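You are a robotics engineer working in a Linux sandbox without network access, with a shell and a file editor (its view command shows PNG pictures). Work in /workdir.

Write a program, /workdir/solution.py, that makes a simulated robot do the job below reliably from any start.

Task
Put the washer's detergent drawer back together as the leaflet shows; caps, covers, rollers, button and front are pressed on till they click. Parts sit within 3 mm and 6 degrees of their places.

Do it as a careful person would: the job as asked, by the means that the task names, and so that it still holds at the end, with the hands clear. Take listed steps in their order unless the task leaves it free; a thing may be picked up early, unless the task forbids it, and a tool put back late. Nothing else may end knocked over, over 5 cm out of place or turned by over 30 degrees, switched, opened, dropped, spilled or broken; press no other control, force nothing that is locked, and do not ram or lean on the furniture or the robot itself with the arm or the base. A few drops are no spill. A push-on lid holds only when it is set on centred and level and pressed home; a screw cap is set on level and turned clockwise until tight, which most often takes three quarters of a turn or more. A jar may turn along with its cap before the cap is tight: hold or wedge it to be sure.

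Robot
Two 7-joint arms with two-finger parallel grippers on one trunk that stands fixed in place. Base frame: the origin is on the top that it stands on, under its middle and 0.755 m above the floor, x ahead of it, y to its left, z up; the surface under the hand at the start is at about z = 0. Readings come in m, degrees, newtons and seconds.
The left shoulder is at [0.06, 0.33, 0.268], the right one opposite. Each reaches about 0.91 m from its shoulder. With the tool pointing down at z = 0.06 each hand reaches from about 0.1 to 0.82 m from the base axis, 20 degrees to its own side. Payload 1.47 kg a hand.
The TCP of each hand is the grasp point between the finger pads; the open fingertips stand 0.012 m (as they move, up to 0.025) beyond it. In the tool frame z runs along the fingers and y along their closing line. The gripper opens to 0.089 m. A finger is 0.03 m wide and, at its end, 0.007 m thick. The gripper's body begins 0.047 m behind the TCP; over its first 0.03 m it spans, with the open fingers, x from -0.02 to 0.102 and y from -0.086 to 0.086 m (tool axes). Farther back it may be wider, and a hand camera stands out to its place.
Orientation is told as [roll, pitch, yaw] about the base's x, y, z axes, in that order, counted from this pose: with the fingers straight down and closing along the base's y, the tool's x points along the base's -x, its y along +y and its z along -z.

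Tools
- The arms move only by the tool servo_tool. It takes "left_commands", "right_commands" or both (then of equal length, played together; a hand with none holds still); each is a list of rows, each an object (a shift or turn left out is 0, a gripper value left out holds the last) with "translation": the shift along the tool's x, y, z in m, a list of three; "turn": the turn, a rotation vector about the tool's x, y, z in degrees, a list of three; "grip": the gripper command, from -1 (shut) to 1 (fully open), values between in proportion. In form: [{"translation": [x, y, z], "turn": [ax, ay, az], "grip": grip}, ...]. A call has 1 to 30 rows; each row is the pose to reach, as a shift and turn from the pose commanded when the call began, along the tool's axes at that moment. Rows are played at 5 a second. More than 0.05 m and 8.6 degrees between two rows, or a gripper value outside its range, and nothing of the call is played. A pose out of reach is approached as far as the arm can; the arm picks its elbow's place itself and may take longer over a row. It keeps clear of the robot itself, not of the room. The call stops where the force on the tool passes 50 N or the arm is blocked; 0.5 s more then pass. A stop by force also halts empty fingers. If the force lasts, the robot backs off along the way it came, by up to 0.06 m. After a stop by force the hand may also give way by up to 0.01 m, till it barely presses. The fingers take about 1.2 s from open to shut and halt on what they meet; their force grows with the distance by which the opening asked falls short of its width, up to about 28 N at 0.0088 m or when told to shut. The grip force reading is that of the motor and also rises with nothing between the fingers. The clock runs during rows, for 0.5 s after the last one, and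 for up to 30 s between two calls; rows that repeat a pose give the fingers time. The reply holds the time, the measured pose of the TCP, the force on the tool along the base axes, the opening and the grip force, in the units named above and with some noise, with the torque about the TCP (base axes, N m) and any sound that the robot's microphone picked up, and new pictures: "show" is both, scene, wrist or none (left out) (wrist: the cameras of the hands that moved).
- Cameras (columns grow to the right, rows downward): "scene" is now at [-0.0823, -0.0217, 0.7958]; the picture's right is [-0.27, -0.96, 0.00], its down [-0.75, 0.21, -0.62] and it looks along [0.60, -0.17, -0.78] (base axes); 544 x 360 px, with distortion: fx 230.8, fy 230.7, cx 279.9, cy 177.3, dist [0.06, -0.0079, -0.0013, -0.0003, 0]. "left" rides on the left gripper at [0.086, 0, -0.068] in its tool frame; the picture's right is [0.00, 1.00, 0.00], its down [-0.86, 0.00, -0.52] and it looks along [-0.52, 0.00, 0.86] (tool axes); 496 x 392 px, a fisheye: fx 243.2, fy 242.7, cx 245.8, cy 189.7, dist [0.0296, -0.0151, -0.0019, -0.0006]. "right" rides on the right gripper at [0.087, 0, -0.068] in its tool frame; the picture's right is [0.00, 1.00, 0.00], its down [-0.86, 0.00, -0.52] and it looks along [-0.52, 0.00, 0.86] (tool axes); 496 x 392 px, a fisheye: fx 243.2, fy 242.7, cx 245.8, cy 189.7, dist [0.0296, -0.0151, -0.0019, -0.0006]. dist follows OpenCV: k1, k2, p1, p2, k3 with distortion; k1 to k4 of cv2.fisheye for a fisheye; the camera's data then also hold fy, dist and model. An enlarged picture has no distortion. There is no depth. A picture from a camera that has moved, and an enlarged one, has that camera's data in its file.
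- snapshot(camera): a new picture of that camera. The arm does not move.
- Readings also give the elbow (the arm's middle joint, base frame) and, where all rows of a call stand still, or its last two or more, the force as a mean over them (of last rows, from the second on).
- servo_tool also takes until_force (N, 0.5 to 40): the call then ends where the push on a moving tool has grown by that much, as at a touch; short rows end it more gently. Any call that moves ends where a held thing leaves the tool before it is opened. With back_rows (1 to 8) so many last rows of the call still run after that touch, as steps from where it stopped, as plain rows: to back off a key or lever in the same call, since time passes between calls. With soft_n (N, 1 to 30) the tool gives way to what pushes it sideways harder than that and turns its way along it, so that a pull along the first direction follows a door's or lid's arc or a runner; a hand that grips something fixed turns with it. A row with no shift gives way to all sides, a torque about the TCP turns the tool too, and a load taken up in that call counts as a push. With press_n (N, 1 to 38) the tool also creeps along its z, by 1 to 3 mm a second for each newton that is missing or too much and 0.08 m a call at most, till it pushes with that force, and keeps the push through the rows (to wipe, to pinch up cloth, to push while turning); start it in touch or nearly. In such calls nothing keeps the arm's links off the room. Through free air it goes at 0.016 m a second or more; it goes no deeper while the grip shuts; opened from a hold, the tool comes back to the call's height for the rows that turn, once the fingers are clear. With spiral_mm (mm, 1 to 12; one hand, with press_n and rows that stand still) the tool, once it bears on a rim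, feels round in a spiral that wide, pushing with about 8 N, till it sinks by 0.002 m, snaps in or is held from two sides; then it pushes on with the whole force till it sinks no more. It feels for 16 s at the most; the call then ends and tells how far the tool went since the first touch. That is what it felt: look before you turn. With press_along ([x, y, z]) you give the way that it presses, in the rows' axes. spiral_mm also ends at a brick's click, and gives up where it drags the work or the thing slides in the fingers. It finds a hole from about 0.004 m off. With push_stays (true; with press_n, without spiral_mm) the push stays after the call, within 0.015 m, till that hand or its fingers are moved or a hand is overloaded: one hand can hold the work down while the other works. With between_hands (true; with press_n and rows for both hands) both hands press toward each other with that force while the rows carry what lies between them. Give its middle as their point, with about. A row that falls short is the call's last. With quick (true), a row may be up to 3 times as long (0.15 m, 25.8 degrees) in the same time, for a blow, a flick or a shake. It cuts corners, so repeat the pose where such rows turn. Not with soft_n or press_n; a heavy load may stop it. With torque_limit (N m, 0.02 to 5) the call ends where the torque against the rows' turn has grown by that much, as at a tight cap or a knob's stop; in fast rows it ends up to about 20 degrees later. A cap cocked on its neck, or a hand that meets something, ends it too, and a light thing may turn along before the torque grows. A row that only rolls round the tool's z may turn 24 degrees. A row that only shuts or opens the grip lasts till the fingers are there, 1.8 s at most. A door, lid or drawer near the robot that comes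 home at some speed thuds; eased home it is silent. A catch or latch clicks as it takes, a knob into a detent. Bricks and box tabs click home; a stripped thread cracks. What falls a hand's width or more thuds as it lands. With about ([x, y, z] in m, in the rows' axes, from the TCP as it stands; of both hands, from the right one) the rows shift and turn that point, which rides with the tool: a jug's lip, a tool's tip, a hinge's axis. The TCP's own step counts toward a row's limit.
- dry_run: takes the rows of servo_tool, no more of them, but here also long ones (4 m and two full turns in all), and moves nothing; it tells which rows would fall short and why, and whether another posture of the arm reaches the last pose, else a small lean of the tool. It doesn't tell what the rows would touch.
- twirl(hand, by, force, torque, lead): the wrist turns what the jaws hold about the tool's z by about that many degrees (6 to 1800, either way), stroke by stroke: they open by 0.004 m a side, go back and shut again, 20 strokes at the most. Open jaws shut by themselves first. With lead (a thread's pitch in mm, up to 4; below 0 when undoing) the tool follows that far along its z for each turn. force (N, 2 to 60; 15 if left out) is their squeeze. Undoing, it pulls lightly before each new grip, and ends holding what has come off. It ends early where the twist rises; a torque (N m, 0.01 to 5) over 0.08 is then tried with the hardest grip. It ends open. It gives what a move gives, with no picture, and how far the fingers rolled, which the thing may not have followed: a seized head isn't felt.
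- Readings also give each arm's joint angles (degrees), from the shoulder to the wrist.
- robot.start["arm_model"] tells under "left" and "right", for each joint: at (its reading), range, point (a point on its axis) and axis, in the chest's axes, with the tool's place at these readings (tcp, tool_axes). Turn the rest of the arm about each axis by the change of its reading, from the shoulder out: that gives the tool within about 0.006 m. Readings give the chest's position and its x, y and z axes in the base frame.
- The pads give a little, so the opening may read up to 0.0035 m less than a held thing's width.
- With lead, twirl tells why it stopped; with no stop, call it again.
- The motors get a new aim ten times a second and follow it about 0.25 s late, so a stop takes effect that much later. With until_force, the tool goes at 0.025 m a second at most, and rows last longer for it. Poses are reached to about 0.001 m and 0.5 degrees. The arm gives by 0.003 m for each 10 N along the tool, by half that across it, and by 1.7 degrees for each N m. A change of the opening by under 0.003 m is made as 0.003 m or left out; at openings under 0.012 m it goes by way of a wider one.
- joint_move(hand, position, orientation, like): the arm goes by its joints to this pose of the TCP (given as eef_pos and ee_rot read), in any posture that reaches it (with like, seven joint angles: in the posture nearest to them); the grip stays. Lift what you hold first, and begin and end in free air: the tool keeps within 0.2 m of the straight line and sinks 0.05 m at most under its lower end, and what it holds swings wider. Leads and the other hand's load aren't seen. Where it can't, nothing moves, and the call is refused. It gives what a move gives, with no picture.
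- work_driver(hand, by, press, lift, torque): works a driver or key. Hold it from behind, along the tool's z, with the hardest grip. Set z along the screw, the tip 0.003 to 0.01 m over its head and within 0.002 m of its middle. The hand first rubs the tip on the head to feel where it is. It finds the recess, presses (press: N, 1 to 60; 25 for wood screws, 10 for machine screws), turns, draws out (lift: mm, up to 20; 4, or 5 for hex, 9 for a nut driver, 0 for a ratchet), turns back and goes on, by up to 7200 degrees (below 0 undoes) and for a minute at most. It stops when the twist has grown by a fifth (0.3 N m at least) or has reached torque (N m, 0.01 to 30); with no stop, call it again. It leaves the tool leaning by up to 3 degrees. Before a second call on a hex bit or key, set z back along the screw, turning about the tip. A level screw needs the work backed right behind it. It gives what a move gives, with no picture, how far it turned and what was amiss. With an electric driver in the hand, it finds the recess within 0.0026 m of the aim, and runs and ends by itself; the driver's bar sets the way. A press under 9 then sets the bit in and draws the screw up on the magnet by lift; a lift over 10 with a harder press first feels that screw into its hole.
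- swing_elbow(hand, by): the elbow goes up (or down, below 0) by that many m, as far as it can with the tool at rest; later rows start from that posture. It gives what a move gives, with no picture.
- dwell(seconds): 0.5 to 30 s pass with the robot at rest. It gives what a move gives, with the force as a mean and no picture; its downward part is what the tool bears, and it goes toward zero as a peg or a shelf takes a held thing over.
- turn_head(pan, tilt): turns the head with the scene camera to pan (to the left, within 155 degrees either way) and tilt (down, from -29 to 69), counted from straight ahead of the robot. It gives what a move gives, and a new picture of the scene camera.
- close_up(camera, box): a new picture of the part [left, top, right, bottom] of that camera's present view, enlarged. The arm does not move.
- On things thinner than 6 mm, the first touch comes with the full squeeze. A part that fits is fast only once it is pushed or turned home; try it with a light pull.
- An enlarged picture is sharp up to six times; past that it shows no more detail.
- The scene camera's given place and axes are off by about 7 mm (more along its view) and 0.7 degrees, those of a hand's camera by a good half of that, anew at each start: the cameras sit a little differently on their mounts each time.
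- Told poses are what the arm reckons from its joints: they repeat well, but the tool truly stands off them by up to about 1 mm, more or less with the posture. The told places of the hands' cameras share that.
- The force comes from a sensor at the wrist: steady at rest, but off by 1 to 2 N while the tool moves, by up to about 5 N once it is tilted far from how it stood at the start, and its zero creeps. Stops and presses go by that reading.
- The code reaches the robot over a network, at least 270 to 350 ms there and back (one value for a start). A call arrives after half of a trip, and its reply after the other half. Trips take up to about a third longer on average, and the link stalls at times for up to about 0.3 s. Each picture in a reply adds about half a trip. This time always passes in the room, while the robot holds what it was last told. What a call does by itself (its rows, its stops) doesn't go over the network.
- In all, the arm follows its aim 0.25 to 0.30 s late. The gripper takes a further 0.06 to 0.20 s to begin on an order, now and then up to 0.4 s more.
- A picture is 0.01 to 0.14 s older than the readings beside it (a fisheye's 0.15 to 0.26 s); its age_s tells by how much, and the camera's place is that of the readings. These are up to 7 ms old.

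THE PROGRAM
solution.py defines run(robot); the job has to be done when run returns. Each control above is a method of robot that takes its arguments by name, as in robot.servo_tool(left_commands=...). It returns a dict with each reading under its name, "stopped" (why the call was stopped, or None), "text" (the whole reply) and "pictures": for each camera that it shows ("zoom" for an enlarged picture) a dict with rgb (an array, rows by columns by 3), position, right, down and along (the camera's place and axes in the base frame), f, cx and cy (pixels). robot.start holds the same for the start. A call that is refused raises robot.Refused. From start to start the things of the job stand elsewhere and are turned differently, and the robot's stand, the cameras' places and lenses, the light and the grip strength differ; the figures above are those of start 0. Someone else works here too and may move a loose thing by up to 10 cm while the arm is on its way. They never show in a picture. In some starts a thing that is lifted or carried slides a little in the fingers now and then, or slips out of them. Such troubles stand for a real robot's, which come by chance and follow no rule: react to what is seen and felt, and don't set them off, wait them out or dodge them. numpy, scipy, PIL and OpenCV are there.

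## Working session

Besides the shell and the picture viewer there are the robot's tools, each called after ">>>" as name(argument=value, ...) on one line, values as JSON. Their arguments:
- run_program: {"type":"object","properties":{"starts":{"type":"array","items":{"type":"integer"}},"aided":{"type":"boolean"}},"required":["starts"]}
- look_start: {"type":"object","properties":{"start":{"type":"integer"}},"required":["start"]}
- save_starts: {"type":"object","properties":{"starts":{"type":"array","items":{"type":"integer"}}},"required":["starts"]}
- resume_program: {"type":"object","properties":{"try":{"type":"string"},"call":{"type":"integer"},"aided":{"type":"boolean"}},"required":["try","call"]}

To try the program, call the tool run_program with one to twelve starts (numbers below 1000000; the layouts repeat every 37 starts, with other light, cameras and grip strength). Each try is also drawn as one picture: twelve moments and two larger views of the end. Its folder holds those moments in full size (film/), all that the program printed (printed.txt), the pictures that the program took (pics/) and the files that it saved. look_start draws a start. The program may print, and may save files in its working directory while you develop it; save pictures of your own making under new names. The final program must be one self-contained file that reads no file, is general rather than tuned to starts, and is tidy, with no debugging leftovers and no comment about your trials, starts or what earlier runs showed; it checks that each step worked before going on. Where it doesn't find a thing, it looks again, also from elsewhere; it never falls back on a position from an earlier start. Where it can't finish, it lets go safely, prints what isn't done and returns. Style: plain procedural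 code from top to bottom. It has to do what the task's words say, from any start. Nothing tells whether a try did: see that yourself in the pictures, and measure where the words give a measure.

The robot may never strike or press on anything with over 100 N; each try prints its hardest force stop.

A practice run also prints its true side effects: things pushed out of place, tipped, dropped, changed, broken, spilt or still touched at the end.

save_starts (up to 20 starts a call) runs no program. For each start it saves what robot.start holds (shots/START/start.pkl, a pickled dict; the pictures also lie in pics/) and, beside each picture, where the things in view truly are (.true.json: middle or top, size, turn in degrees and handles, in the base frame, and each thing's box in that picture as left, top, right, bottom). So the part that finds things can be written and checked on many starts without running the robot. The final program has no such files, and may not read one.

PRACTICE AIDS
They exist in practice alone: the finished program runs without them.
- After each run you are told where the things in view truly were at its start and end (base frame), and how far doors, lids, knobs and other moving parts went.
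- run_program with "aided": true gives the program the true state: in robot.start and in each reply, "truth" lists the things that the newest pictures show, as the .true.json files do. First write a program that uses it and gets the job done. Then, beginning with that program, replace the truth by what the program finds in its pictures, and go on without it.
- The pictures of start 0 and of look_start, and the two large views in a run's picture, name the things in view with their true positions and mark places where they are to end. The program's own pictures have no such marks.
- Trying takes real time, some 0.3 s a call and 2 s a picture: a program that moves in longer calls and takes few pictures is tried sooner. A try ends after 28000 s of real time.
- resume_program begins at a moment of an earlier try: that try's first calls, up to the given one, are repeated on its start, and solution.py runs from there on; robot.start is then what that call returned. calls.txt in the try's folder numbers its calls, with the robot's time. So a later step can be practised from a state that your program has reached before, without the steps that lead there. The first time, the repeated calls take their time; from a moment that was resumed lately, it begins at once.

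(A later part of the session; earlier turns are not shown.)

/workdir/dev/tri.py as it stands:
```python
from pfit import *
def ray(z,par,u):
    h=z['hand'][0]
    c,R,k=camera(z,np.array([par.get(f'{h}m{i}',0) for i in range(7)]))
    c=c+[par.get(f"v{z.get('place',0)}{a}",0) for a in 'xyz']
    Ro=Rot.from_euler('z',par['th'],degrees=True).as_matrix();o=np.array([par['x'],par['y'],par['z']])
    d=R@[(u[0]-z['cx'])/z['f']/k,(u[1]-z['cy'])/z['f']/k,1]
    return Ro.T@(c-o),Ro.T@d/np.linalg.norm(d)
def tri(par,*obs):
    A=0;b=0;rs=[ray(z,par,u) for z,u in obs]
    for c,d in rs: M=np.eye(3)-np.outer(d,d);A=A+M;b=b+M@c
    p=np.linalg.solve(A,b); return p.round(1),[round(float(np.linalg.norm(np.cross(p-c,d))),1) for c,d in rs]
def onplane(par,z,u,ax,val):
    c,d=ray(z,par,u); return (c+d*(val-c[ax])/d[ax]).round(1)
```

View /workdir/start0/pics/000_scene.png

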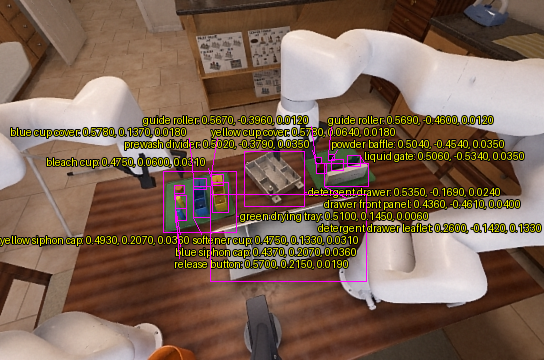

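```bash
cd /workdir/dev; cat f4.py; echo ------; cat f5.py | head -80; echo -----; cat ps.py; python3 ps.py ../runs/004_start5/shots.pkl a.png 3 0 3 6 9 12 15; python3 -c "
import pickle
for r in ['004_start5','005_start5','009_start5']:
    Z=pickle.load(open('../runs/%s/shots.pkl'%r,'rb')); print(r,len(Z),[z['tag'] for z in Z])
"
```

```text
from pfit import *
from tri import *
Z=pickle.load(open('../runs/005_start5/shots.pkl','rb'));places(Z,10)
dp=pickle.load(open('drawer_par.pkl','rb'))
M={k:v for k,v in dp.items() if k.startswith('rm')}
def tag(t): return [z for z in Z if z['tag'] in t.split()]
def show(par,free): print({k:round(float(par[k]),2) for k in free})
def plate(p): return [box(-p['t'],p['t'],-p['w'],p['w'],4,p['h']),box(-p['t'],p['t'],-p['tw'],p['tw'],p['h'],p['H']),box(2,p['o'],-p['hw'],p['hw'],0,p['hh']),box(-2,-p['o'],-p['hw'],p['hw'],0,p['hh'])]
def roller(p): return [cyl(0,0,p['R'],0,p['H']),('ring',0,0,p['r1'],p['H']),('ring',0,0,p['r0'],p['h0'])]
def front(p): return [box(-p['t'],p['t'],-p['w'],p['w'],p['h'],p['H']),box(p['a0'],p['a1'],-p['w1'],p['w1'],0,p['h'])]
if __name__=='__main__':
    ims=[]
    for n,x,y,w in[('gate',513,-534,27),('div',514,-379,21)]:
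        out=[None];par=dict(M,x=x,y=y,z=5,th=0,t=1.5,w=w,h=40,tw=13,H=60,o=5,hw=15,hh=12)
        par=fit(tag(n),plate,par,['x','y','th','rx','ry'],widths=(14,8),verbose=False)
        fr='x y th t w h tw H o hw hh rx ry'.split();par=fit(tag(n),plate,par,fr,widths=(12,8,5,3),out=out,verbose=False);show(par,fr);ims+=out[2:3]
    out=[None];par=dict(M,x=579,y=-461,z=5,th=0,R=12,H=14,r1=5.5,r0=4.2,h0=12.5)
    fr='x y R H r1 r0 h0'.split();par=fit(tag('roll'),roller,par,fr,widths=(12,8,5,3),out=out,verbose=False);show(par,fr);ims+=out[1:2]
    out=[None];par=dict(M,x=446,y=-459,z=5,th=0,t=11,w=88,h=32,H=70,a0=-11,a1=11,w1=86)
    fr='x y th t w h H a0 a1 w1'.split();par=fit(tag('front frontA frontB'),front,par,fr,widths=(12,8,5,3),out=out,verbose=False);show(par,fr);ims+=[out[i] for i in(4,7,10,11,13)]+[Z[-1]['rgb']]
    write('a.png',grid(ims,3))
------
from f4 import *
def cupb(p):
    L,W,H,t=p['L'],p['W'],p['H'],p['t']
    return [box(-L,L,-W,W,0,2),box(-L,L,W-t,W,0,H),box(-L,L,-W,-W+t,0,H),box(-L,-L+t,-W,W,0,H),box(L-t,L,-W,W,0,H)]
def cup(p): return cupb(p)+[box(p['c0'],p['c1'],-p['W']+p['t'],p['W']-p['t'],0,p['cz']),cyl(p['pu'],0,p['pr'],2,p['pz']-2),cyl(p['pu'],0,p['pr'],p['pz']-2,p['pz'],p['pr1'])]
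def cap(p): return [cyl(0,0,p['R'],0,p['h']),cyl(0,0,p['R'],p['h'],p['H'],p['r']),('ring',0,0,p['R']+.05,p['g'])]
def cover(p): return [box(-p['l0'],p['l0'],-p['w0'],p['w0'],0,p['z0']),box(-p['L'],p['L'],-p['W'],p['W'],p['z0'],p['z1']),box(-p['fl'],p['fl'],-p['ft'],p['ft'],p['z1'],p['H'])]
def btn(p): return [cyl(0,0,p['r'],0,p['z0']),cyl(0,0,p['R'],p['z0'],p['z1']),cyl(0,0,p['R'],p['z1'],p['H'],p['R1'])]
ims=[]
m=[f'lm{i}' for i in range(6)]
par=dict(x=475,y=133,z=5,th=0,L=50,W=21.5,H=52,t=2.4)
par=fit(tag('bcup'),cupb,par,['x','y','th']+m,{k:(0,3) for k in m},widths=(30,25,20,14,10,6,4,3),verbose=False);show(par,['x','y','th']+m)
par.update(c0=-7.5,c1=-5.5,cz=52,pu=-28,pr=5,pz=42,pr1=3.5,y=60)
out=[None];fr='x y th L W H t c0 c1 cz pu pr pz pr1'.split();par=fit(tag('ycup'),cupb,par,['x','y','th'],widths=(20,10,5),verbose=False);show(par,['x','y']);par=fit(tag('ycup'),cup,par,fr,widths=(8,5,3),out=out,verbose=False);show(par,fr+m);ims+=[out[1],out[2],out[5]]
M={k:par[k] for k in m}
out=[None];par=dict(M,x=493,y=207,z=5,th=0,R=9,h=60,H=62,r=7.4,g=40)
fr='x y R h H r g'.split();par=fit(tag('ycap'),cap,par,['x','y'],widths=(20,12,8));par=fit(tag('ycap'),cap,par,fr,widths=(8,5,3),out=out,verbose=False);show(par,fr);ims+=out[2:3]
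out=[None];par=dict(M,x=578,y=64,z=5,th=0,l0=25,w0=18.5,z0=6,L=28,W=21.5,z1=8,fl=15,ft=2,H=26)
fr='x y th l0 w0 z0 L W z1 fl ft H'.split();par=fit(tag('ycov'),cover,par,fr,widths=(12,8,5,3),out=out,verbose=False);show(par,fr);ims+=out[3:6]
out=[None];par=dict(M,x=570,y=215,z=5,th=0,r=11,z0=16,R=14.5,z1=26.5,H=28,R1=13)
fr='x y r z0 R z1 H R1'.split();par=fit(tag('btn'),btn,par,fr,widths=(12,8,5,3),out=out,verbose=False);show(par,fr);ims+=out[3:5]
write('a.png',grid(ims,3))
-----
import sys,pickle,cv2,numpy as np
def grid(ims,cols,labels=None):
    H=max(i.shape[0] for i in ims);W=max(i.shape[1] for i in ims)
    n=len(ims);rows=(n+cols-1)//cols
    S=np.zeros((rows*H,min(cols,n)*W,3),np.uint8)
    for k,i in enumerate(ims):
        i=np.ascontiguousarray(i).copy()
        if labels: cv2.putText(i,str(labels[k]),(4,16),0,0.5,(255,255,0),1)
        S[k//cols*H:k//cols*H+i.shape[0],k%cols*W:k%cols*W+i.shape[1]]=i
    return S
def write(f,im): cv2.imwrite(f,im[...,::-1])
if __name__=='__main__':
    Z=pickle.load(open(sys.argv[1],'rb'))
    idx=[int(i) for i in sys.argv[4:]] or range(len(Z))
    write(sys.argv[2],grid([Z[i]['rgb'] for i in idx],int(sys.argv[3]),[f"{i} {Z[i].get('tag','')}" for i in idx]))
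004_start5 42 ['', '', '', '', '', '', '', '', '', '', '', '', '', '', '', '', '', '', '', '', '', '', '', '', '', '', '', '', '', '', '', '', '', '', '', '', '', '', '', '', '', '']
005_start5 61 ['gate', 'baffle', 'div', 'roll', 'front', 'frontA', 'frontB', 'gate', 'baffle', 'div', 'roll', 'front', 'frontA', 'frontB', 'gate', 'baffle', 'div', 'roll', 'front', 'frontA', 'frontB', 'gate', 'baffle', 'div', 'roll', 'front', 'frontA', 'frontB', 'gate', 'baffle', 'div', 'roll', 'front', 'frontA', 'frontB', 'ycup', 'bcup', 'ycap', 'ycov', 'btn', 'ycup', 'bcup', 'ycap', 'ycov', 'btn', 'ycup', 'bcup', 'ycap', 'ycov', 'btn', 'ycup', 'bcup', 'ycap', 'ycov', 'btn', 'ycup', 'bcup', 'ycap', 'ycov', 'btn', 'drawer']
009_start5 14 ['g1', 'g1', 'g0.5', 'g0.5', 'g0', 'g0', 'g-0.5', 'g-0.5', 'g-0.75', 'g-0.75', 'g-1', 'g-1', 'side', 'side']
```

```bash
cd /workdir; python3 -c "
import pickle,json
s=pickle.load(open('shots/5/start.pkl','rb'))
print(s.keys())
print(s['arm_model'])
for c,p in s['pictures'].items(): print(c,{k:(v if k!='rgb' else v.shape) for k,v in p.items()})
"; ls shots/5 shots/5/pics; cat shots/5/pics/*scene.true.json | head -c 3500
```

```text
dict_keys(['stopped', 'text', 'time_s', 'left_eef_pos', 'left_ee_rot', 'left_contact_force', 'left_moment', 'left_width', 'left_gripper_force', 'left_joint angles', 'left_elbow', 'right_eef_pos', 'right_ee_rot', 'right_contact_force', 'right_moment', 'right_width', 'right_gripper_force', 'right_joint angles', 'right_elbow', 'chest position', 'chest axes', 'head pan, tilt', 'pictures', 'arm_model'])
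{'left': {'at': [52.41, -31.98, -18.0, 124.02, -9.44, 86.7, -142.46], 'range': [[-175.0, 175.0], [-116.0, 118.0], [-175.0, 175.0], [-3.0, 181.0], [-175.0, 175.0], [-95.0, 178.0], [-175.0, 175.0]], 'point': [[0.06, 0.33, 0.0], [0.06, 0.33, 0.0], [-0.0347, 0.453, 0.2486], [0.004, 0.4293, 0.275], [0.2864, 0.2284, 0.3318], [0.2864, 0.2284, 0.3318], [0.3467, 0.182, 0.2348]], 'axis': [[0.0, 0.0, -1.0], [0.7924, 0.61, 0.0], [0.3231, -0.4197, -0.8482], [0.5937, 0.7879, -0.1637], [-0.7916, 0.6084, 0.057], [0.6094, 0.7929, 0.0], [-0.0004, 0.0004, 1.0]], 'slides': [False, False, False, False, False, False, False], 'tcp': [0.3467, 0.182, 0.0851], 'tool_axes': [[-1.0, 0.0001, -0.0004], [0.0001, 1.0, -0.0004], [0.0004, -0.0004, -1.0]]}, 'right': {'at': [60.44, -28.42, -23.29, 124.9, -10.98, 81.67, -138.64], 'range': [[-175.0, 175.0], [-116.0, 118.0], [-175.0, 175.0], [-3.0, 181.0], [-175.0, 175.0], [-95.0, 178.0], [-175.0, 175.0]], 'point': [[0.06, -0.33, 0.0], [0.06, -0.33, 0.0], [-0.0088, -0.4513, 0.2577], [0.0302, -0.4246, 0.2807], [0.3027, -0.2047, 0.3064], [0.3027, -0.2047, 0.3064], [0.3599, -0.1546, 0.2094]], 'axis': [[0.0, 0.0, 1.0], [-0.8698, 0.4933, 0.0], [-0.2348, -0.414, 0.8795], [-0.6274, 0.7556, 0.1882], [0.7432, 0.6532, -0.1446], [-0.6602, 0.7511, -0.0004], [0.0004, -0.0001, -1.0]], 'slides': [False, False, False, False, False, False, False], 'tcp': [0.3599, -0.1546, 0.0596], 'tool_axes': [[-1.0, 0.0008, -0.0004], [0.0008, 1.0, -0.0001], [0.0004, -0.0001, -1.0]]}}
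scene {'position': array([-0.0843, -0.022 ,  0.7934]), 'right': array([-0.2798, -0.96  ,  0.    ]), 'down': array([-0.7685,  0.224 , -0.5994]), 'along': array([ 0.5754, -0.1677, -0.8005]), 'f': 202.1, 'cx': 279.9, 'cy': 177.3, 'fy': 201.9, 'dist': array([ 0.06  , -0.0079, -0.0013, -0.0003,  0.    ]), 'model': 'radial', 'age_s': 0.029, 'rgb': (360, 544, 3)}
right {'position': array([ 0.2728, -0.1538,  0.3952]), 'right': array([ 8.e-04,  1.e+00, -1.e-04]), 'down': array([ 8.556e-01, -6.000e-04,  5.177e-01]), 'along': array([ 5.177e-01, -5.000e-04, -8.556e-01]), 'f': 243.2, 'cx': 245.8, 'cy': 189.7, 'fy': 242.7, 'dist': array([ 0.0296, -0.0151, -0.0019, -0.0006]), 'model': 'fisheye', 'age_s': 0.159, 'rgb': (392, 496, 3)}
left {'position': array([0.2599, 0.182 , 0.4213]), 'right': array([ 3.e-04,  1.e+00, -2.e-04]), 'down': array([ 8.555e-01, -1.000e-04,  5.179e-01]), 'along': array([ 5.179e-01, -3.000e-04, -8.555e-01]), 'f': 243.2, 'cx': 245.8, 'cy': 189.7, 'fy': 242.7, 'dist': array([ 0.0296, -0.0151, -0.0019, -0.0006]), 'model': 'fisheye', 'age_s': 0.191, 'rgb': (392, 496, 3)}
shots/5:
pics
start.pkl

shots/5/pics:
000_left.json
000_left.png
000_left.true.json
000_right.json
000_right.png
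000_right.true.json
000_scene.json
000_scene.png
000_scene.true.json
{"time_s": 0.0, "things": [{"name": "detergent drawer", "centre": [0.535, -0.137, 0.024], "size": [0.156, 0.252, 0.047], "yaw": 85.0, "tilt": 0, "foot_top_z": [0.0, 0.047], "box": [247, 148, 286, 195]}, {"name": "liquid gate", "centre": [0.513, -0.534, 0.035], "size": [0.054, 0.003, 0.06], "yaw": 90.0, "tilt": 0, "foot_top_z": [0.005, 0.065], "box": [337, 147, 349, 157]}, {"name": "powder baffle", "centre": [0.514, -0.454, 0.035], "size": [0.054, 0.003, 0.06], "yaw": 90.0, "tilt": 0, "foot_top_z": [0.005, 0.065], "box": [322, 150, 334, 161]}, {"name": "prewash divider", "centre": [0.514, -0.379, 0.035], "size": [0.042, 0.003, 0.06], "yaw": 90.0, "tilt": 0, "foot_top_z": [0.005, 0.065], "box": [309, 153, 319, 163]}, {"name": "bleach cup", "centre": [0.475, 0.06, 0.031], "size": [0.043, 0.1, 0.052], "yaw": 90.0, "tilt": 0, "foot_top_z": [0.005, 0.057], "box": [218, 173, 234, 200]}, {"name": "softener cup", "centre": [0.475, 0.133, 0.031], "size": [0.043, 0.1, 0.052], "yaw": 90.0, "tilt": 0, "foot_top_z": [0.005, 0.057], "box": [201, 177, 217, 204]}, {"name": "yellow siphon cap", "centre": [0.493, 0.207, 0.036], "size": [0.018, 0.018, 0.062], "yaw": 90.0, "tilt": 0, "foot_top_z": [0.005, 0.067], "box": [187, 185, 196, 197]}, {"name": "yellow cup cover", "centre": [0.578, 0.064, 0.018], "size": [0.043, 0.056, 0.026], "yaw": 90.0, "tilt": 0, "foot_top_z": [0.005, 0.031], "box": [218, 167, 228, 176]}, {"name": "guide roller", "centre": [0.579, -0.461, 0.012], "size": [0.024, 0.024, 0.014], "yaw": 90.0, "tilt": 0, "foot_top_z": [0.005, 0.019], "box": [321, 146, 326, 152]}, {"name": "blue siphon cap", "centre": [0.437, 0.207, 0.036], "size": [0.018, 0.018, 0.062], "yaw": 90.0, "tilt": 0, "foot_top_z": [0.005, 0.067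], "box": [187, 196, 197, 207]}, {"name": "blue cup cover", "centre": [0.578, 0.137, 0.018], "size": [0.043, 0.056, 0.026], "yaw": 90.0, "tilt": 0, "foot_top_z": [0.005, 0.031], "box": [202, 170, 213, 179]}, {"name": "guide roller", "centre": [0.579, -0.397, 0.012], "size": [0.024, 0.024, 0.014], "yaw": 90.0, "tilt": 0, "foot_top_z": [0.005, 0.019], "box": [310, 149, 315, 154]}, {"name": "release button", "centre": [0.57, 0.215, 0.019], "size": [0.03, 0.029, 0.028], "yaw": 90.0, "tilt": 0, "foot_top_z": [0.005, 0.033], "box": [186, 176, 193, 184]}, {"name": "drawer front panel", "centre": [0.446, -0.459, 0.04], "size": [0.176, 0.022, 0.07], "yaw": 90.0, "tilt": 0, "foot_top_z": [0.005, 0.075], "box": [316, 154, 355, 175]}, {"name": "detergent drawer leaflet", "centre": [0.26, -0.15, 0.133], "size": [0.42, 0.193, 0.265], "yaw": 90.0, "tilt": 0, "foot_top_z": [0.0, 0.265], "box": [220, 181, 357, 259]}, {"name": "green drying tray", "centre": [0.51, 0.145, 0.006], "size": [0.26, 0.23, 0.011], "yaw": 90.0, "tilt": 0, "foot_top_z": [0.0, 0.011], "box": [177, 164, 240, 218]}]}
```

View /workdir/dev/a.png

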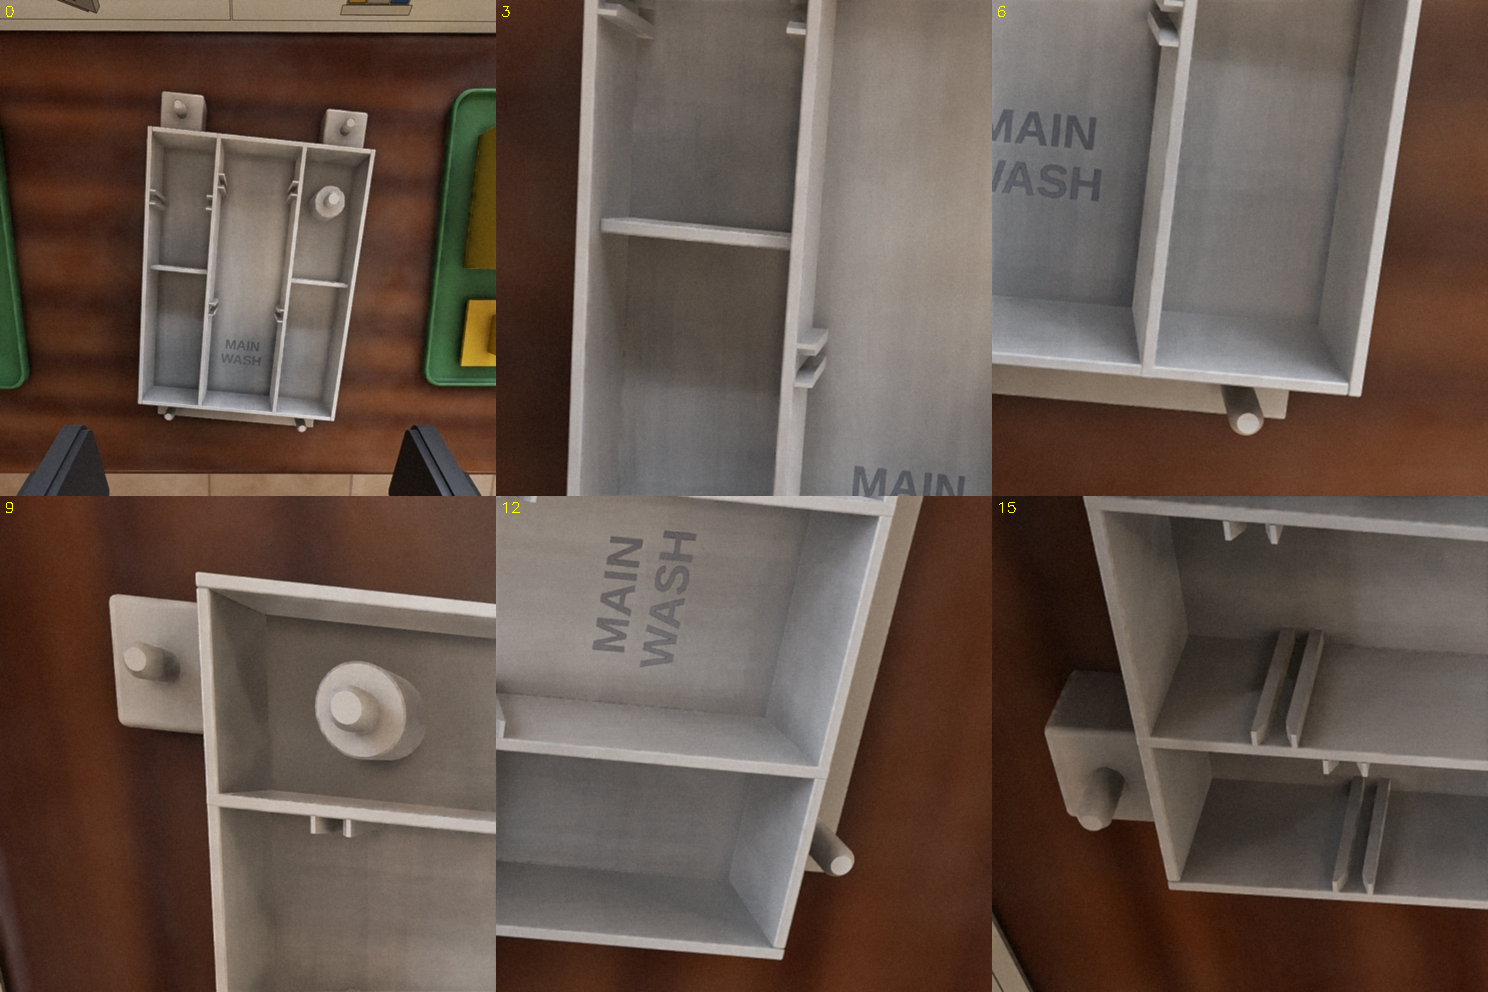

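```bash
cd /workdir/dev; python3 ps.py ../runs/005_start5/shots.pkl b.png 4 7 9 10 11 18 25 40 42 43 44 50 60; cat fit_drawer.py
```

```text
from pfit import *
Z=pickle.load(open('../runs/004_start5/shots.pkl','rb'));places(Z)
def body(p):
    L,W,H,t=p['L'],p['W'],p['H'],p['t']
    pr=[box(-L,L,-W,W,0,3),box(-L,L,W-t,W,0,H),box(-L,L,-W,-W+t,0,H),box(-L,-L+t,-W,W,0,H),box(L-t,L,-W,W,0,H)]
    for s in(-1,1): pr.append(box(-L,L,s*p['i0'],s*p['i1'],0,H))
    return pr
def full(p):
    pr=body(p);L,W,t=p['L'],p['W'],p['t']
    for s in(-1,1):
        pr+=[box(p['c0'],p['c1'],s*p['i1'],s*(W-t),0,p['cz']),box(p['b0'],-L,s*p['bv0'],s*p['bv1'],0,p['bz']),
             cyl(p['ru'],s*p['rv'],p['rr'],p['bz'],p['rz0']),cyl(p['ru'],s*p['rv'],p['rr'],p['rz0'],p['rz1'],p['rr1']),
             cyl(p['fu'],s*p['fv'],p['fr'],p['lz'],p['fz0']),cyl(p['fu'],s*p['fv'],p['fr'],p['fz0'],p['fz1'],p['fr1'])]
        for u,v0,v1 in[(p['s1'],s*p['i0'],s*(p['i0']-p['rd'])),(p['s2'],s*p['i0'],s*(p['i0']-p['rd'])),(p['s3'],*((-p['i1'],-p['i1']-p['rd']) if s>0 else(-W+t,-W+t+p['rd'])))]:
            for e in(-1,1): pr+=[box(u+e*p['g0'],u+e*p['g2'],v0,v1,3,p['ribz0']),box(u+e*p['g1'],u+e*p['g2'],v0,v1,3,p['ribz'])]
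    pr+=[box(L,p['l1'],-p['lv'],p['lv'],0,p['lz']),cyl(p['pu'],p['pv'],p['pR'],3,p['pz']),cyl(p['pu'],p['pv'],p['pr'],p['pz'],p['pz0']),cyl(p['pu'],p['pv'],p['pr'],p['pz0'],p['pz1'],p['pr1'])]
    return pr
if __name__=='__main__':
    par=dict(x=537,y=-137,z=0,th=-5,L=100,W=78,H=47,t=3,i0=28.5,i1=31.5,rm2=6)
    V=[z for i,z in enumerate(Z) if i%7==0]
    m=[f'rm{i}' for i in range(6)]
    par=fit(V,body,par,['x','y','th']+m,{k:(0,3) for k in m},widths=(16,12,8,6,4,3,2))
    print({k:round(float(v),2) for k,v in par.items()})
    vs=[f'v{k}{a}' for k in range(6) for a in 'xyz']
    out=[None]
    par=fit(Z,body,par,['x','y','th','L','t','i0','i1','rm6','W']+m+vs,{k:(0,.05) for k in vs},widths=(5,3),out=out)
    print({k:round(float(v),2) for k,v in par.items()})
    pickle.dump(par,open('drawer_par.pkl','wb'))
    write('a.png',grid([out[1+i] for i in(0,1,2,14,28,35)],3))
```

View /workdir/dev/b.png

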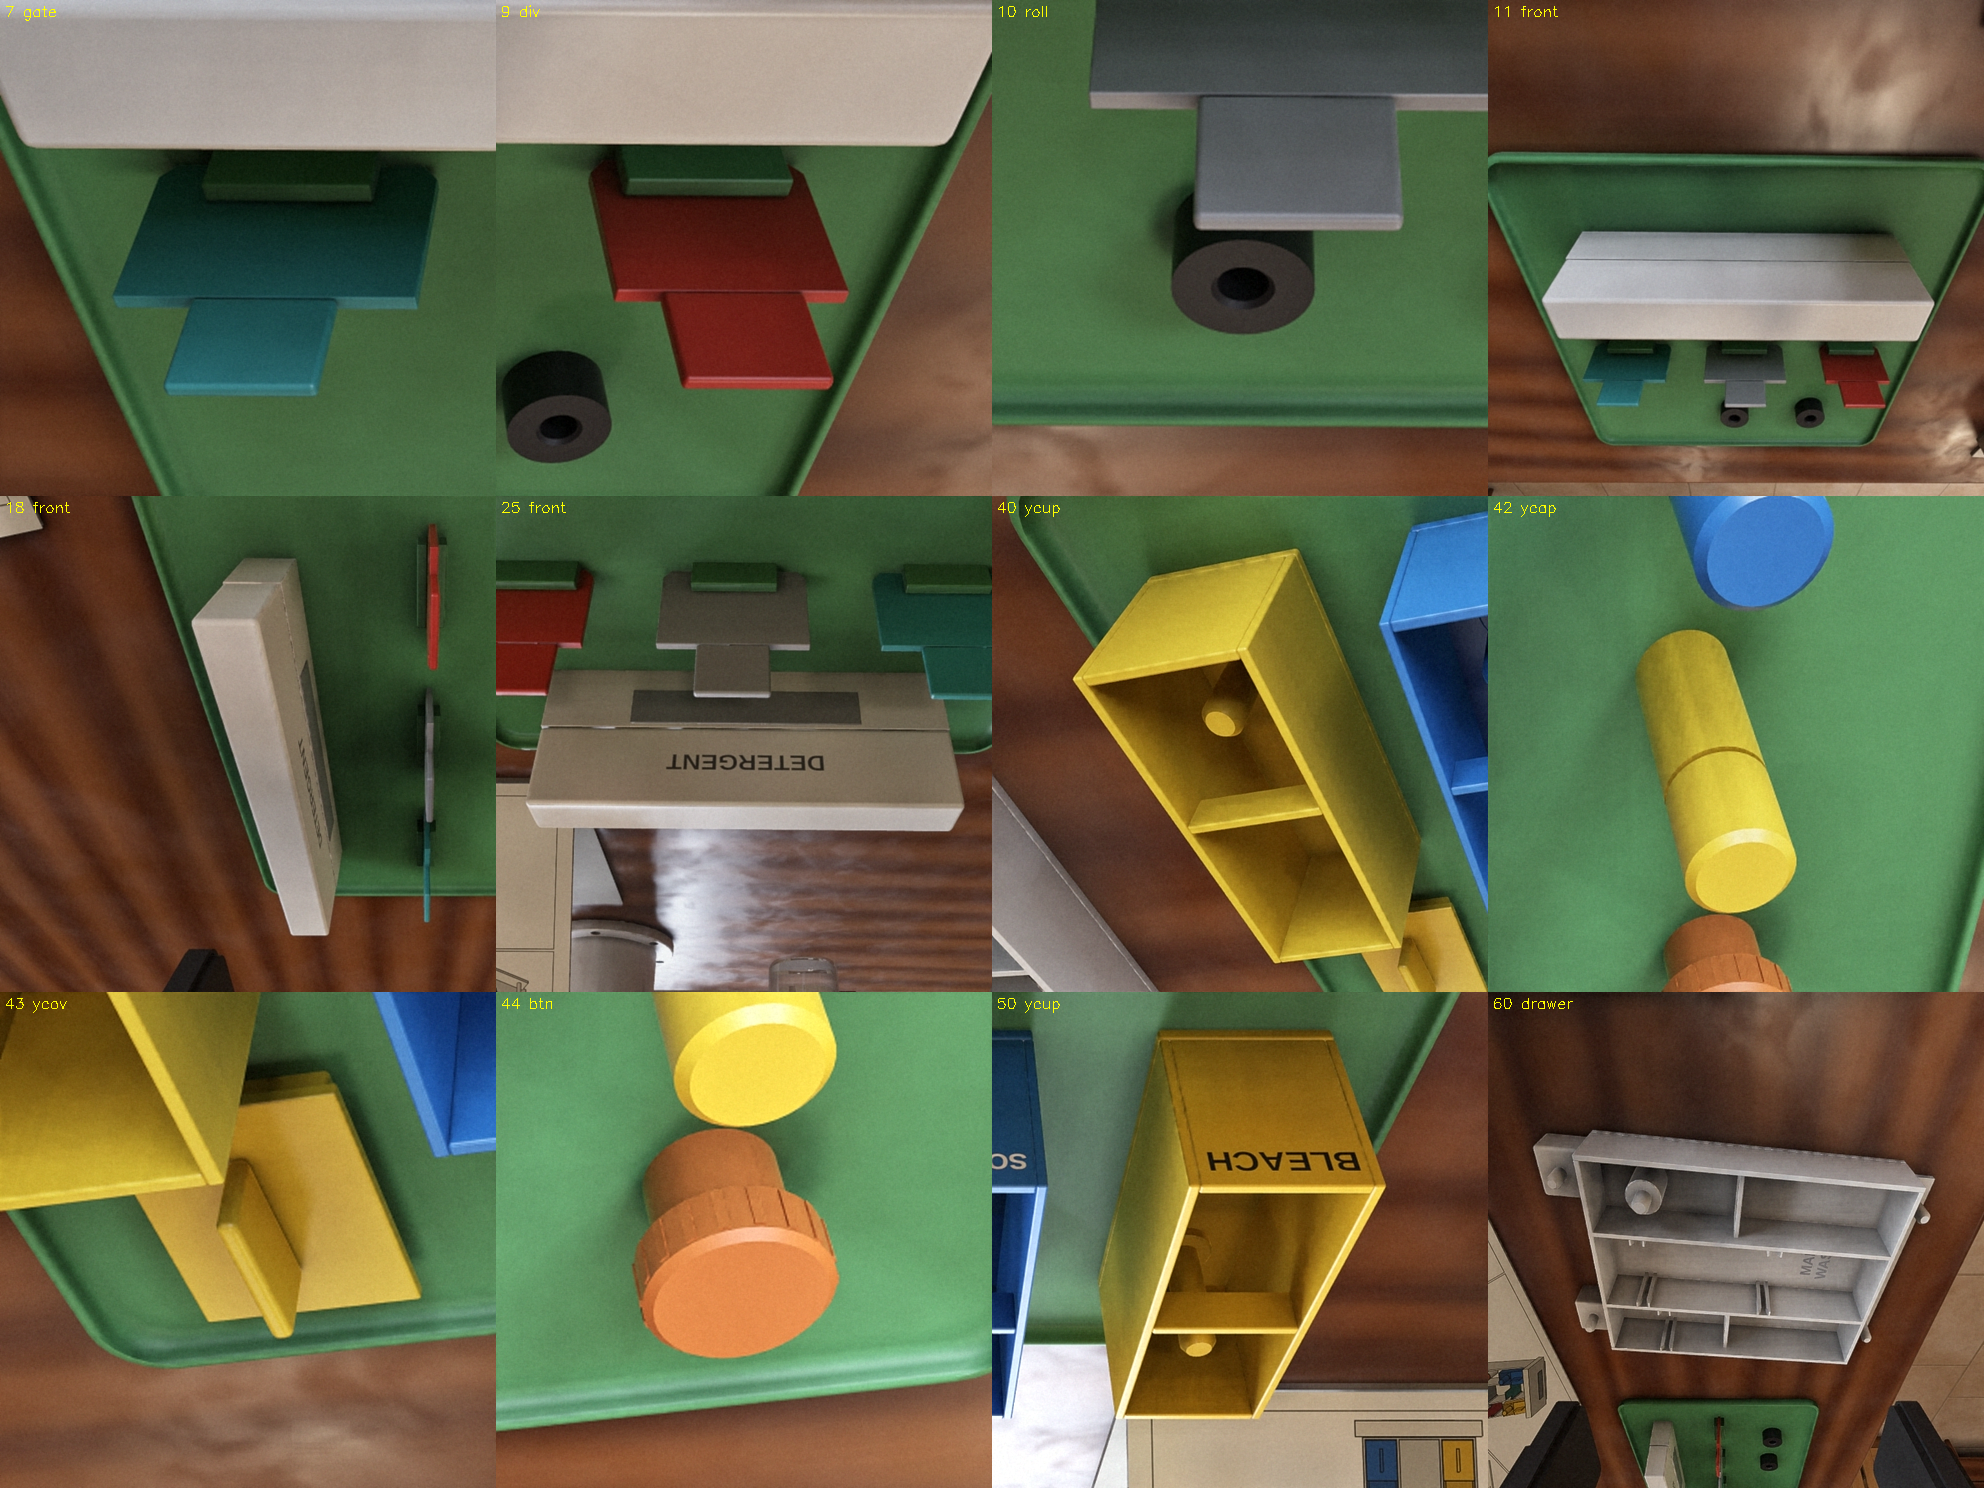

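```bash
cd /workdir/dev; python3 ps.py ../runs/009_start5/shots.pkl b.png 4 0 1 4 5 8 9 12 13; python3 -c "
import pickle,numpy as np
Z=pickle.load(open('../runs/009_start5/shots.pkl','rb'))
for z in Z: print(z['tag'],z['hand'],z['box'],round(z['f'],1),round(z['cx'],1),round(z['cy'],1),z['rgb'].shape,np.round(z['tcp'][0],3))
"; cat ../runs/010_start5/printed.txt | head -60; cat ../runs/010_start5/calls.txt | head -20
```

```text
g1 left [170, 65, 320, 215] 713.2 250.6 416.1 (496, 496, 3) [0.5   0.014 0.347]
g1 right [123, 131, 366, 374] 359.8 251.1 107.0 (496, 496, 3) [ 0.5  -0.15  0.2 ]
g0.5 left [170, 65, 320, 215] 713.2 250.6 416.1 (496, 496, 3) [0.5   0.014 0.347]
g0.5 right [123, 131, 366, 374] 359.8 251.1 107.0 (496, 496, 3) [ 0.5  -0.15  0.2 ]
g0 left [170, 65, 320, 215] 713.2 250.6 416.1 (496, 496, 3) [0.5   0.014 0.347]
g0 right [123, 131, 366, 374] 359.8 251.1 107.0 (496, 496, 3) [ 0.5  -0.15  0.2 ]
g-0.5 left [170, 65, 320, 215] 713.2 250.6 416.1 (496, 496, 3) [0.5   0.014 0.347]
g-0.5 right [123, 131, 366, 374] 359.8 251.1 107.0 (496, 496, 3) [ 0.5  -0.15  0.2 ]
g-0.75 left [170, 65, 320, 215] 713.2 250.6 416.1 (496, 496, 3) [0.5   0.014 0.347]
g-0.75 right [123, 131, 366, 374] 359.8 251.1 107.0 (496, 496, 3) [ 0.5  -0.15  0.2 ]
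g-1 left [170, 65, 320, 215] 713.2 250.6 416.1 (496, 496, 3) [0.5   0.014 0.347]
g-1 right [123, 131, 366, 374] 359.8 251.1 107.0 (496, 496, 3) [ 0.5  -0.15  0.2 ]
side left [154, 48, 337, 232] 557.7 248.7 389.1 (496, 496, 3) [0.5   0.014 0.347]
side left [154, 48, 337, 232] 557.7 248.7 389.1 (496, 496, 3) [0.5   0.014 0.347]
(array([ 0.5203, -0.2003,  0.2498]), array([[ 0.99999695, -0.00173923, -0.00175141],
       [-0.00174533, -0.9999924 , -0.0034876 ],
       [-0.00174533,  0.00349065, -0.99999238]]))
long [-0.2 -0.3  0.4 -0.2 -0.  -0.3] hold [-0.3 -0.3  0.3 -0.2 -0.  -0.1] 3mm [-0.3 -0.3  0.1 -0.2 -0.  -0.2] 3x3 [-0.1 -0.4 -0.2 -0.2 -0.  -0.1] uf [-0.2  0.  -0.8 -0.2 -0.  -0.1]
long [-0.1 -0.3 -0.2 -0.1  0.   0.3] hold [-0.1 -0.   0.3 -0.1 -0.   0.1] 3mm [-0.1  0.1 -0.1 -0.1 -0.   0.1] 3x3 [ 0.3 -0.1  0.2 -0.1 -0.   0.1] uf [-0.   0.1  0.1 -0.1 -0.   0.2]
long [-0.6 -0.4  0.2  0.2 -0.1 -0. ] hold [-0.3 -0.1  0.4  0.2 -0.1  0.2] 3mm [ 0.   0.1 -0.   0.2 -0.1  0.2] 3x3 [-0.1  0.3 -0.   0.2 -0.1  0.2] uf [-0.2  0.1 -0.5  0.2 -0.1  0.2]
long [-0.1  0.1 -0.7  0.3  0.   0.3] hold [-0.3  0.  -0.3  0.2 -0.   0.1] 3mm [-0.1  0.1  0.3  0.1  0.   0.1] 3x3 [-0.2  0.2  0.2  0.2 -0.   0.1] uf [0.  0.  0.1 0.1 0.  0.1]
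long [-0.3  0.1 -0.7  0.1 -0.   0.2] hold [-0.3 -0.  -0.3  0.1 -0.   0.1] 3mm [ 0.1 -0.  -0.6  0.1 -0.   0.1] 3x3 [-0.2  0.4 -0.3  0.1 -0.   0.1] uf [-0.2  0.2 -0.4  0.1 -0.   0.1]
long [-0.3  0.  -0.7 -0.2 -0.1 -0.1] hold [ 0.1  0.1 -0.7 -0.2 -0.1 -0.1] 3mm [-0.   0.  -0.1 -0.2 -0.1 -0.1] 3x3 [-0.3  0.2 -0.6 -0.2  0.  -0.1] uf [-0.   0.2  0.1 -0.2 -0.1 -0.1]
long [-0.2  0.4  0.4 -0.2  0.   0.3] hold [ 0.3  0.1  0.2 -0.1 -0.   0.1] 3mm [ 0.2  0.  -0.2 -0.1 -0.   0.1] 3x3 [ 0.   0.1 -0.3 -0.1 -0.   0.1] uf [ 0.   0.  -0.3 -0.1 -0.   0.1]
long [ 0.6  0.5 -0.   0.   0.  -0.2] hold [ 0.6  0.3 -0.   0.   0.   0. ] 3mm [ 0.3  0.2 -0.1  0.   0.   0. ] 3x3 [-0.3 -0.2 -0.4  0.   0.   0. ] uf [ 0.   0.4 -0.1  0.   0.   0. ]
[-0.6 -0.4  9.6 -0.1 -0.   0.1] time_s: 70.0
left_eef_pos: [0.3469, 0.1819, 0.353]
left_ee_rot: [0.0, 0.0, 0.0]
left_contact_force: [0.0, -0.1, 0.0]
left_moment: [0.01, 0.0, -0.01]
left_width: 0.0888
left_gripper_force: 0.0
left_joint angles: [52.4, -32.0, -18.0, 124.0, -9.4, 86.7, -142.5]
left_elbow: [0.0039, 0.429, 0.543]
right_eef_pos: [0.6194, -0.3004, 0.0246]
right_ee_rot: [0.1, 0.0, -179.9]
right_contact_force: [-0.6, 0.1, 0.8]
right_moment: [-0.01, -0.04, 0.0]
right_width: 0.0
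right_gripper_force: 21.3
right_joint angles: [14.3, 34.1, -12.2, 106.5, 10.4, 40.5, -4.0]
right_elbow: [0.263, -0.2899, 0.4819]
right joints allow a turn about the tool's z of: [210.0, -210.0]
chest position: [0.0001, 0.0001, 0.2681]
chest axes: [[1.0, 0.0, 0.0], [0.0, 1.0, 0.0], [0.0, 0.0, 1.0]]
head pan, tilt: [-16.2, 53.2]
stopped in row 1 (right hand): the force on the tool changed by as much as was asked; the commanded pose now lies on the row's line, as far along as the tool got
[0.6195, -0.3003, 0.0246] [-0.4, 0.0, 0.4]
[0.619, -0.3004, 0.0335] [-0.5, 0.0, -0.2]
-0.5 0.022 [0.6201, -0.3003, 0.0252] [-0.5, 0.0, 0.6] stopped in row 7 (right hand): the force on the tool changed by as much as was asked; the commanded pose now lies on the row's line, as far along as the tool got
[0.6197, -0.3001, 0.0348] [-0.4, 0.1, 0.0]
0 0.0439 [0.6204, -0.2993, 0.0267] [-0.7, 0.5, 0.9] stopped in row 7 (right hand): the force on the tool changed by as much as was asked; the commanded pose now lies on the row's line, as far along as the tool got
[0.6195, -0.2995, 0.0368] [-0.1, 0.0, 0.0]
0.4 0.062 [0.6207, -0.2995, 0.0315] [-0.4, 0.4, 0.7] stopped in row 5 (right hand): the force on the tool changed by as much as was asked; the commanded pose now lies on the row's line, as far along as the tool got
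[0.6194, -0.2997, 0.0418] [-0.2, 0.2, -0.1]
time_s: 90.1
left_eef_pos: [0.3467, 0.1819, 0.3531]
left_ee_rot: [0.0, 0.0, 0.0]
left_contact_force: [0.0, 0.0, -0.2]
left_mean force: [0.01, -0.11, 0.01]
left_moment: [0.01, 0.0, 0.0]
left_width: 0.0888
left_gripper_force: 0.1
left_joint angles: [52.4, -32.0, -18.0, 124.0, -9.4, 86.7, -142.5]
left_elbow: [0.0039, 0.429, 0.543]
right_eef_pos: [0.6232, -0.3012, 0.0192]
right_ee_rot: [-0.1, 0.6, 180.0]
right_contact_force: [-5.9, -1.2, 20.0]
right_mean force: [-4.96, -2.89, 15.52]
right_moment: [-0.05, 0.16, 0.02]
right_width: 0.0664
right_gripper_force: 8.2
right_joint angles: [13.5, 34.9, -11.5, 106.2, 10.5, 39.4, -4.0]
right_elbow: [0.267, -0.291, 0.479]
1 3.9 s joint_move
2 6.4 s servo_tool
3 7.4 s servo_tool
4 8.4 s servo_tool
5 9.9 s servo_tool
6 11.4 s servo_tool
7 14.4 s servo_tool
8 15.5 s servo_tool
9 16.5 s servo_tool
10 17.9 s servo_tool
11 19.4 s servo_tool
12 22.5 s servo_tool
13 23.5 s servo_tool
14 24.6 s servo_tool
15 26.0 s servo_tool
16 27.6 s servo_tool
17 29.2 s servo_tool
18 30.2 s servo_tool
19 31.2 s servo_tool
20 32.7 s servo_tool
```

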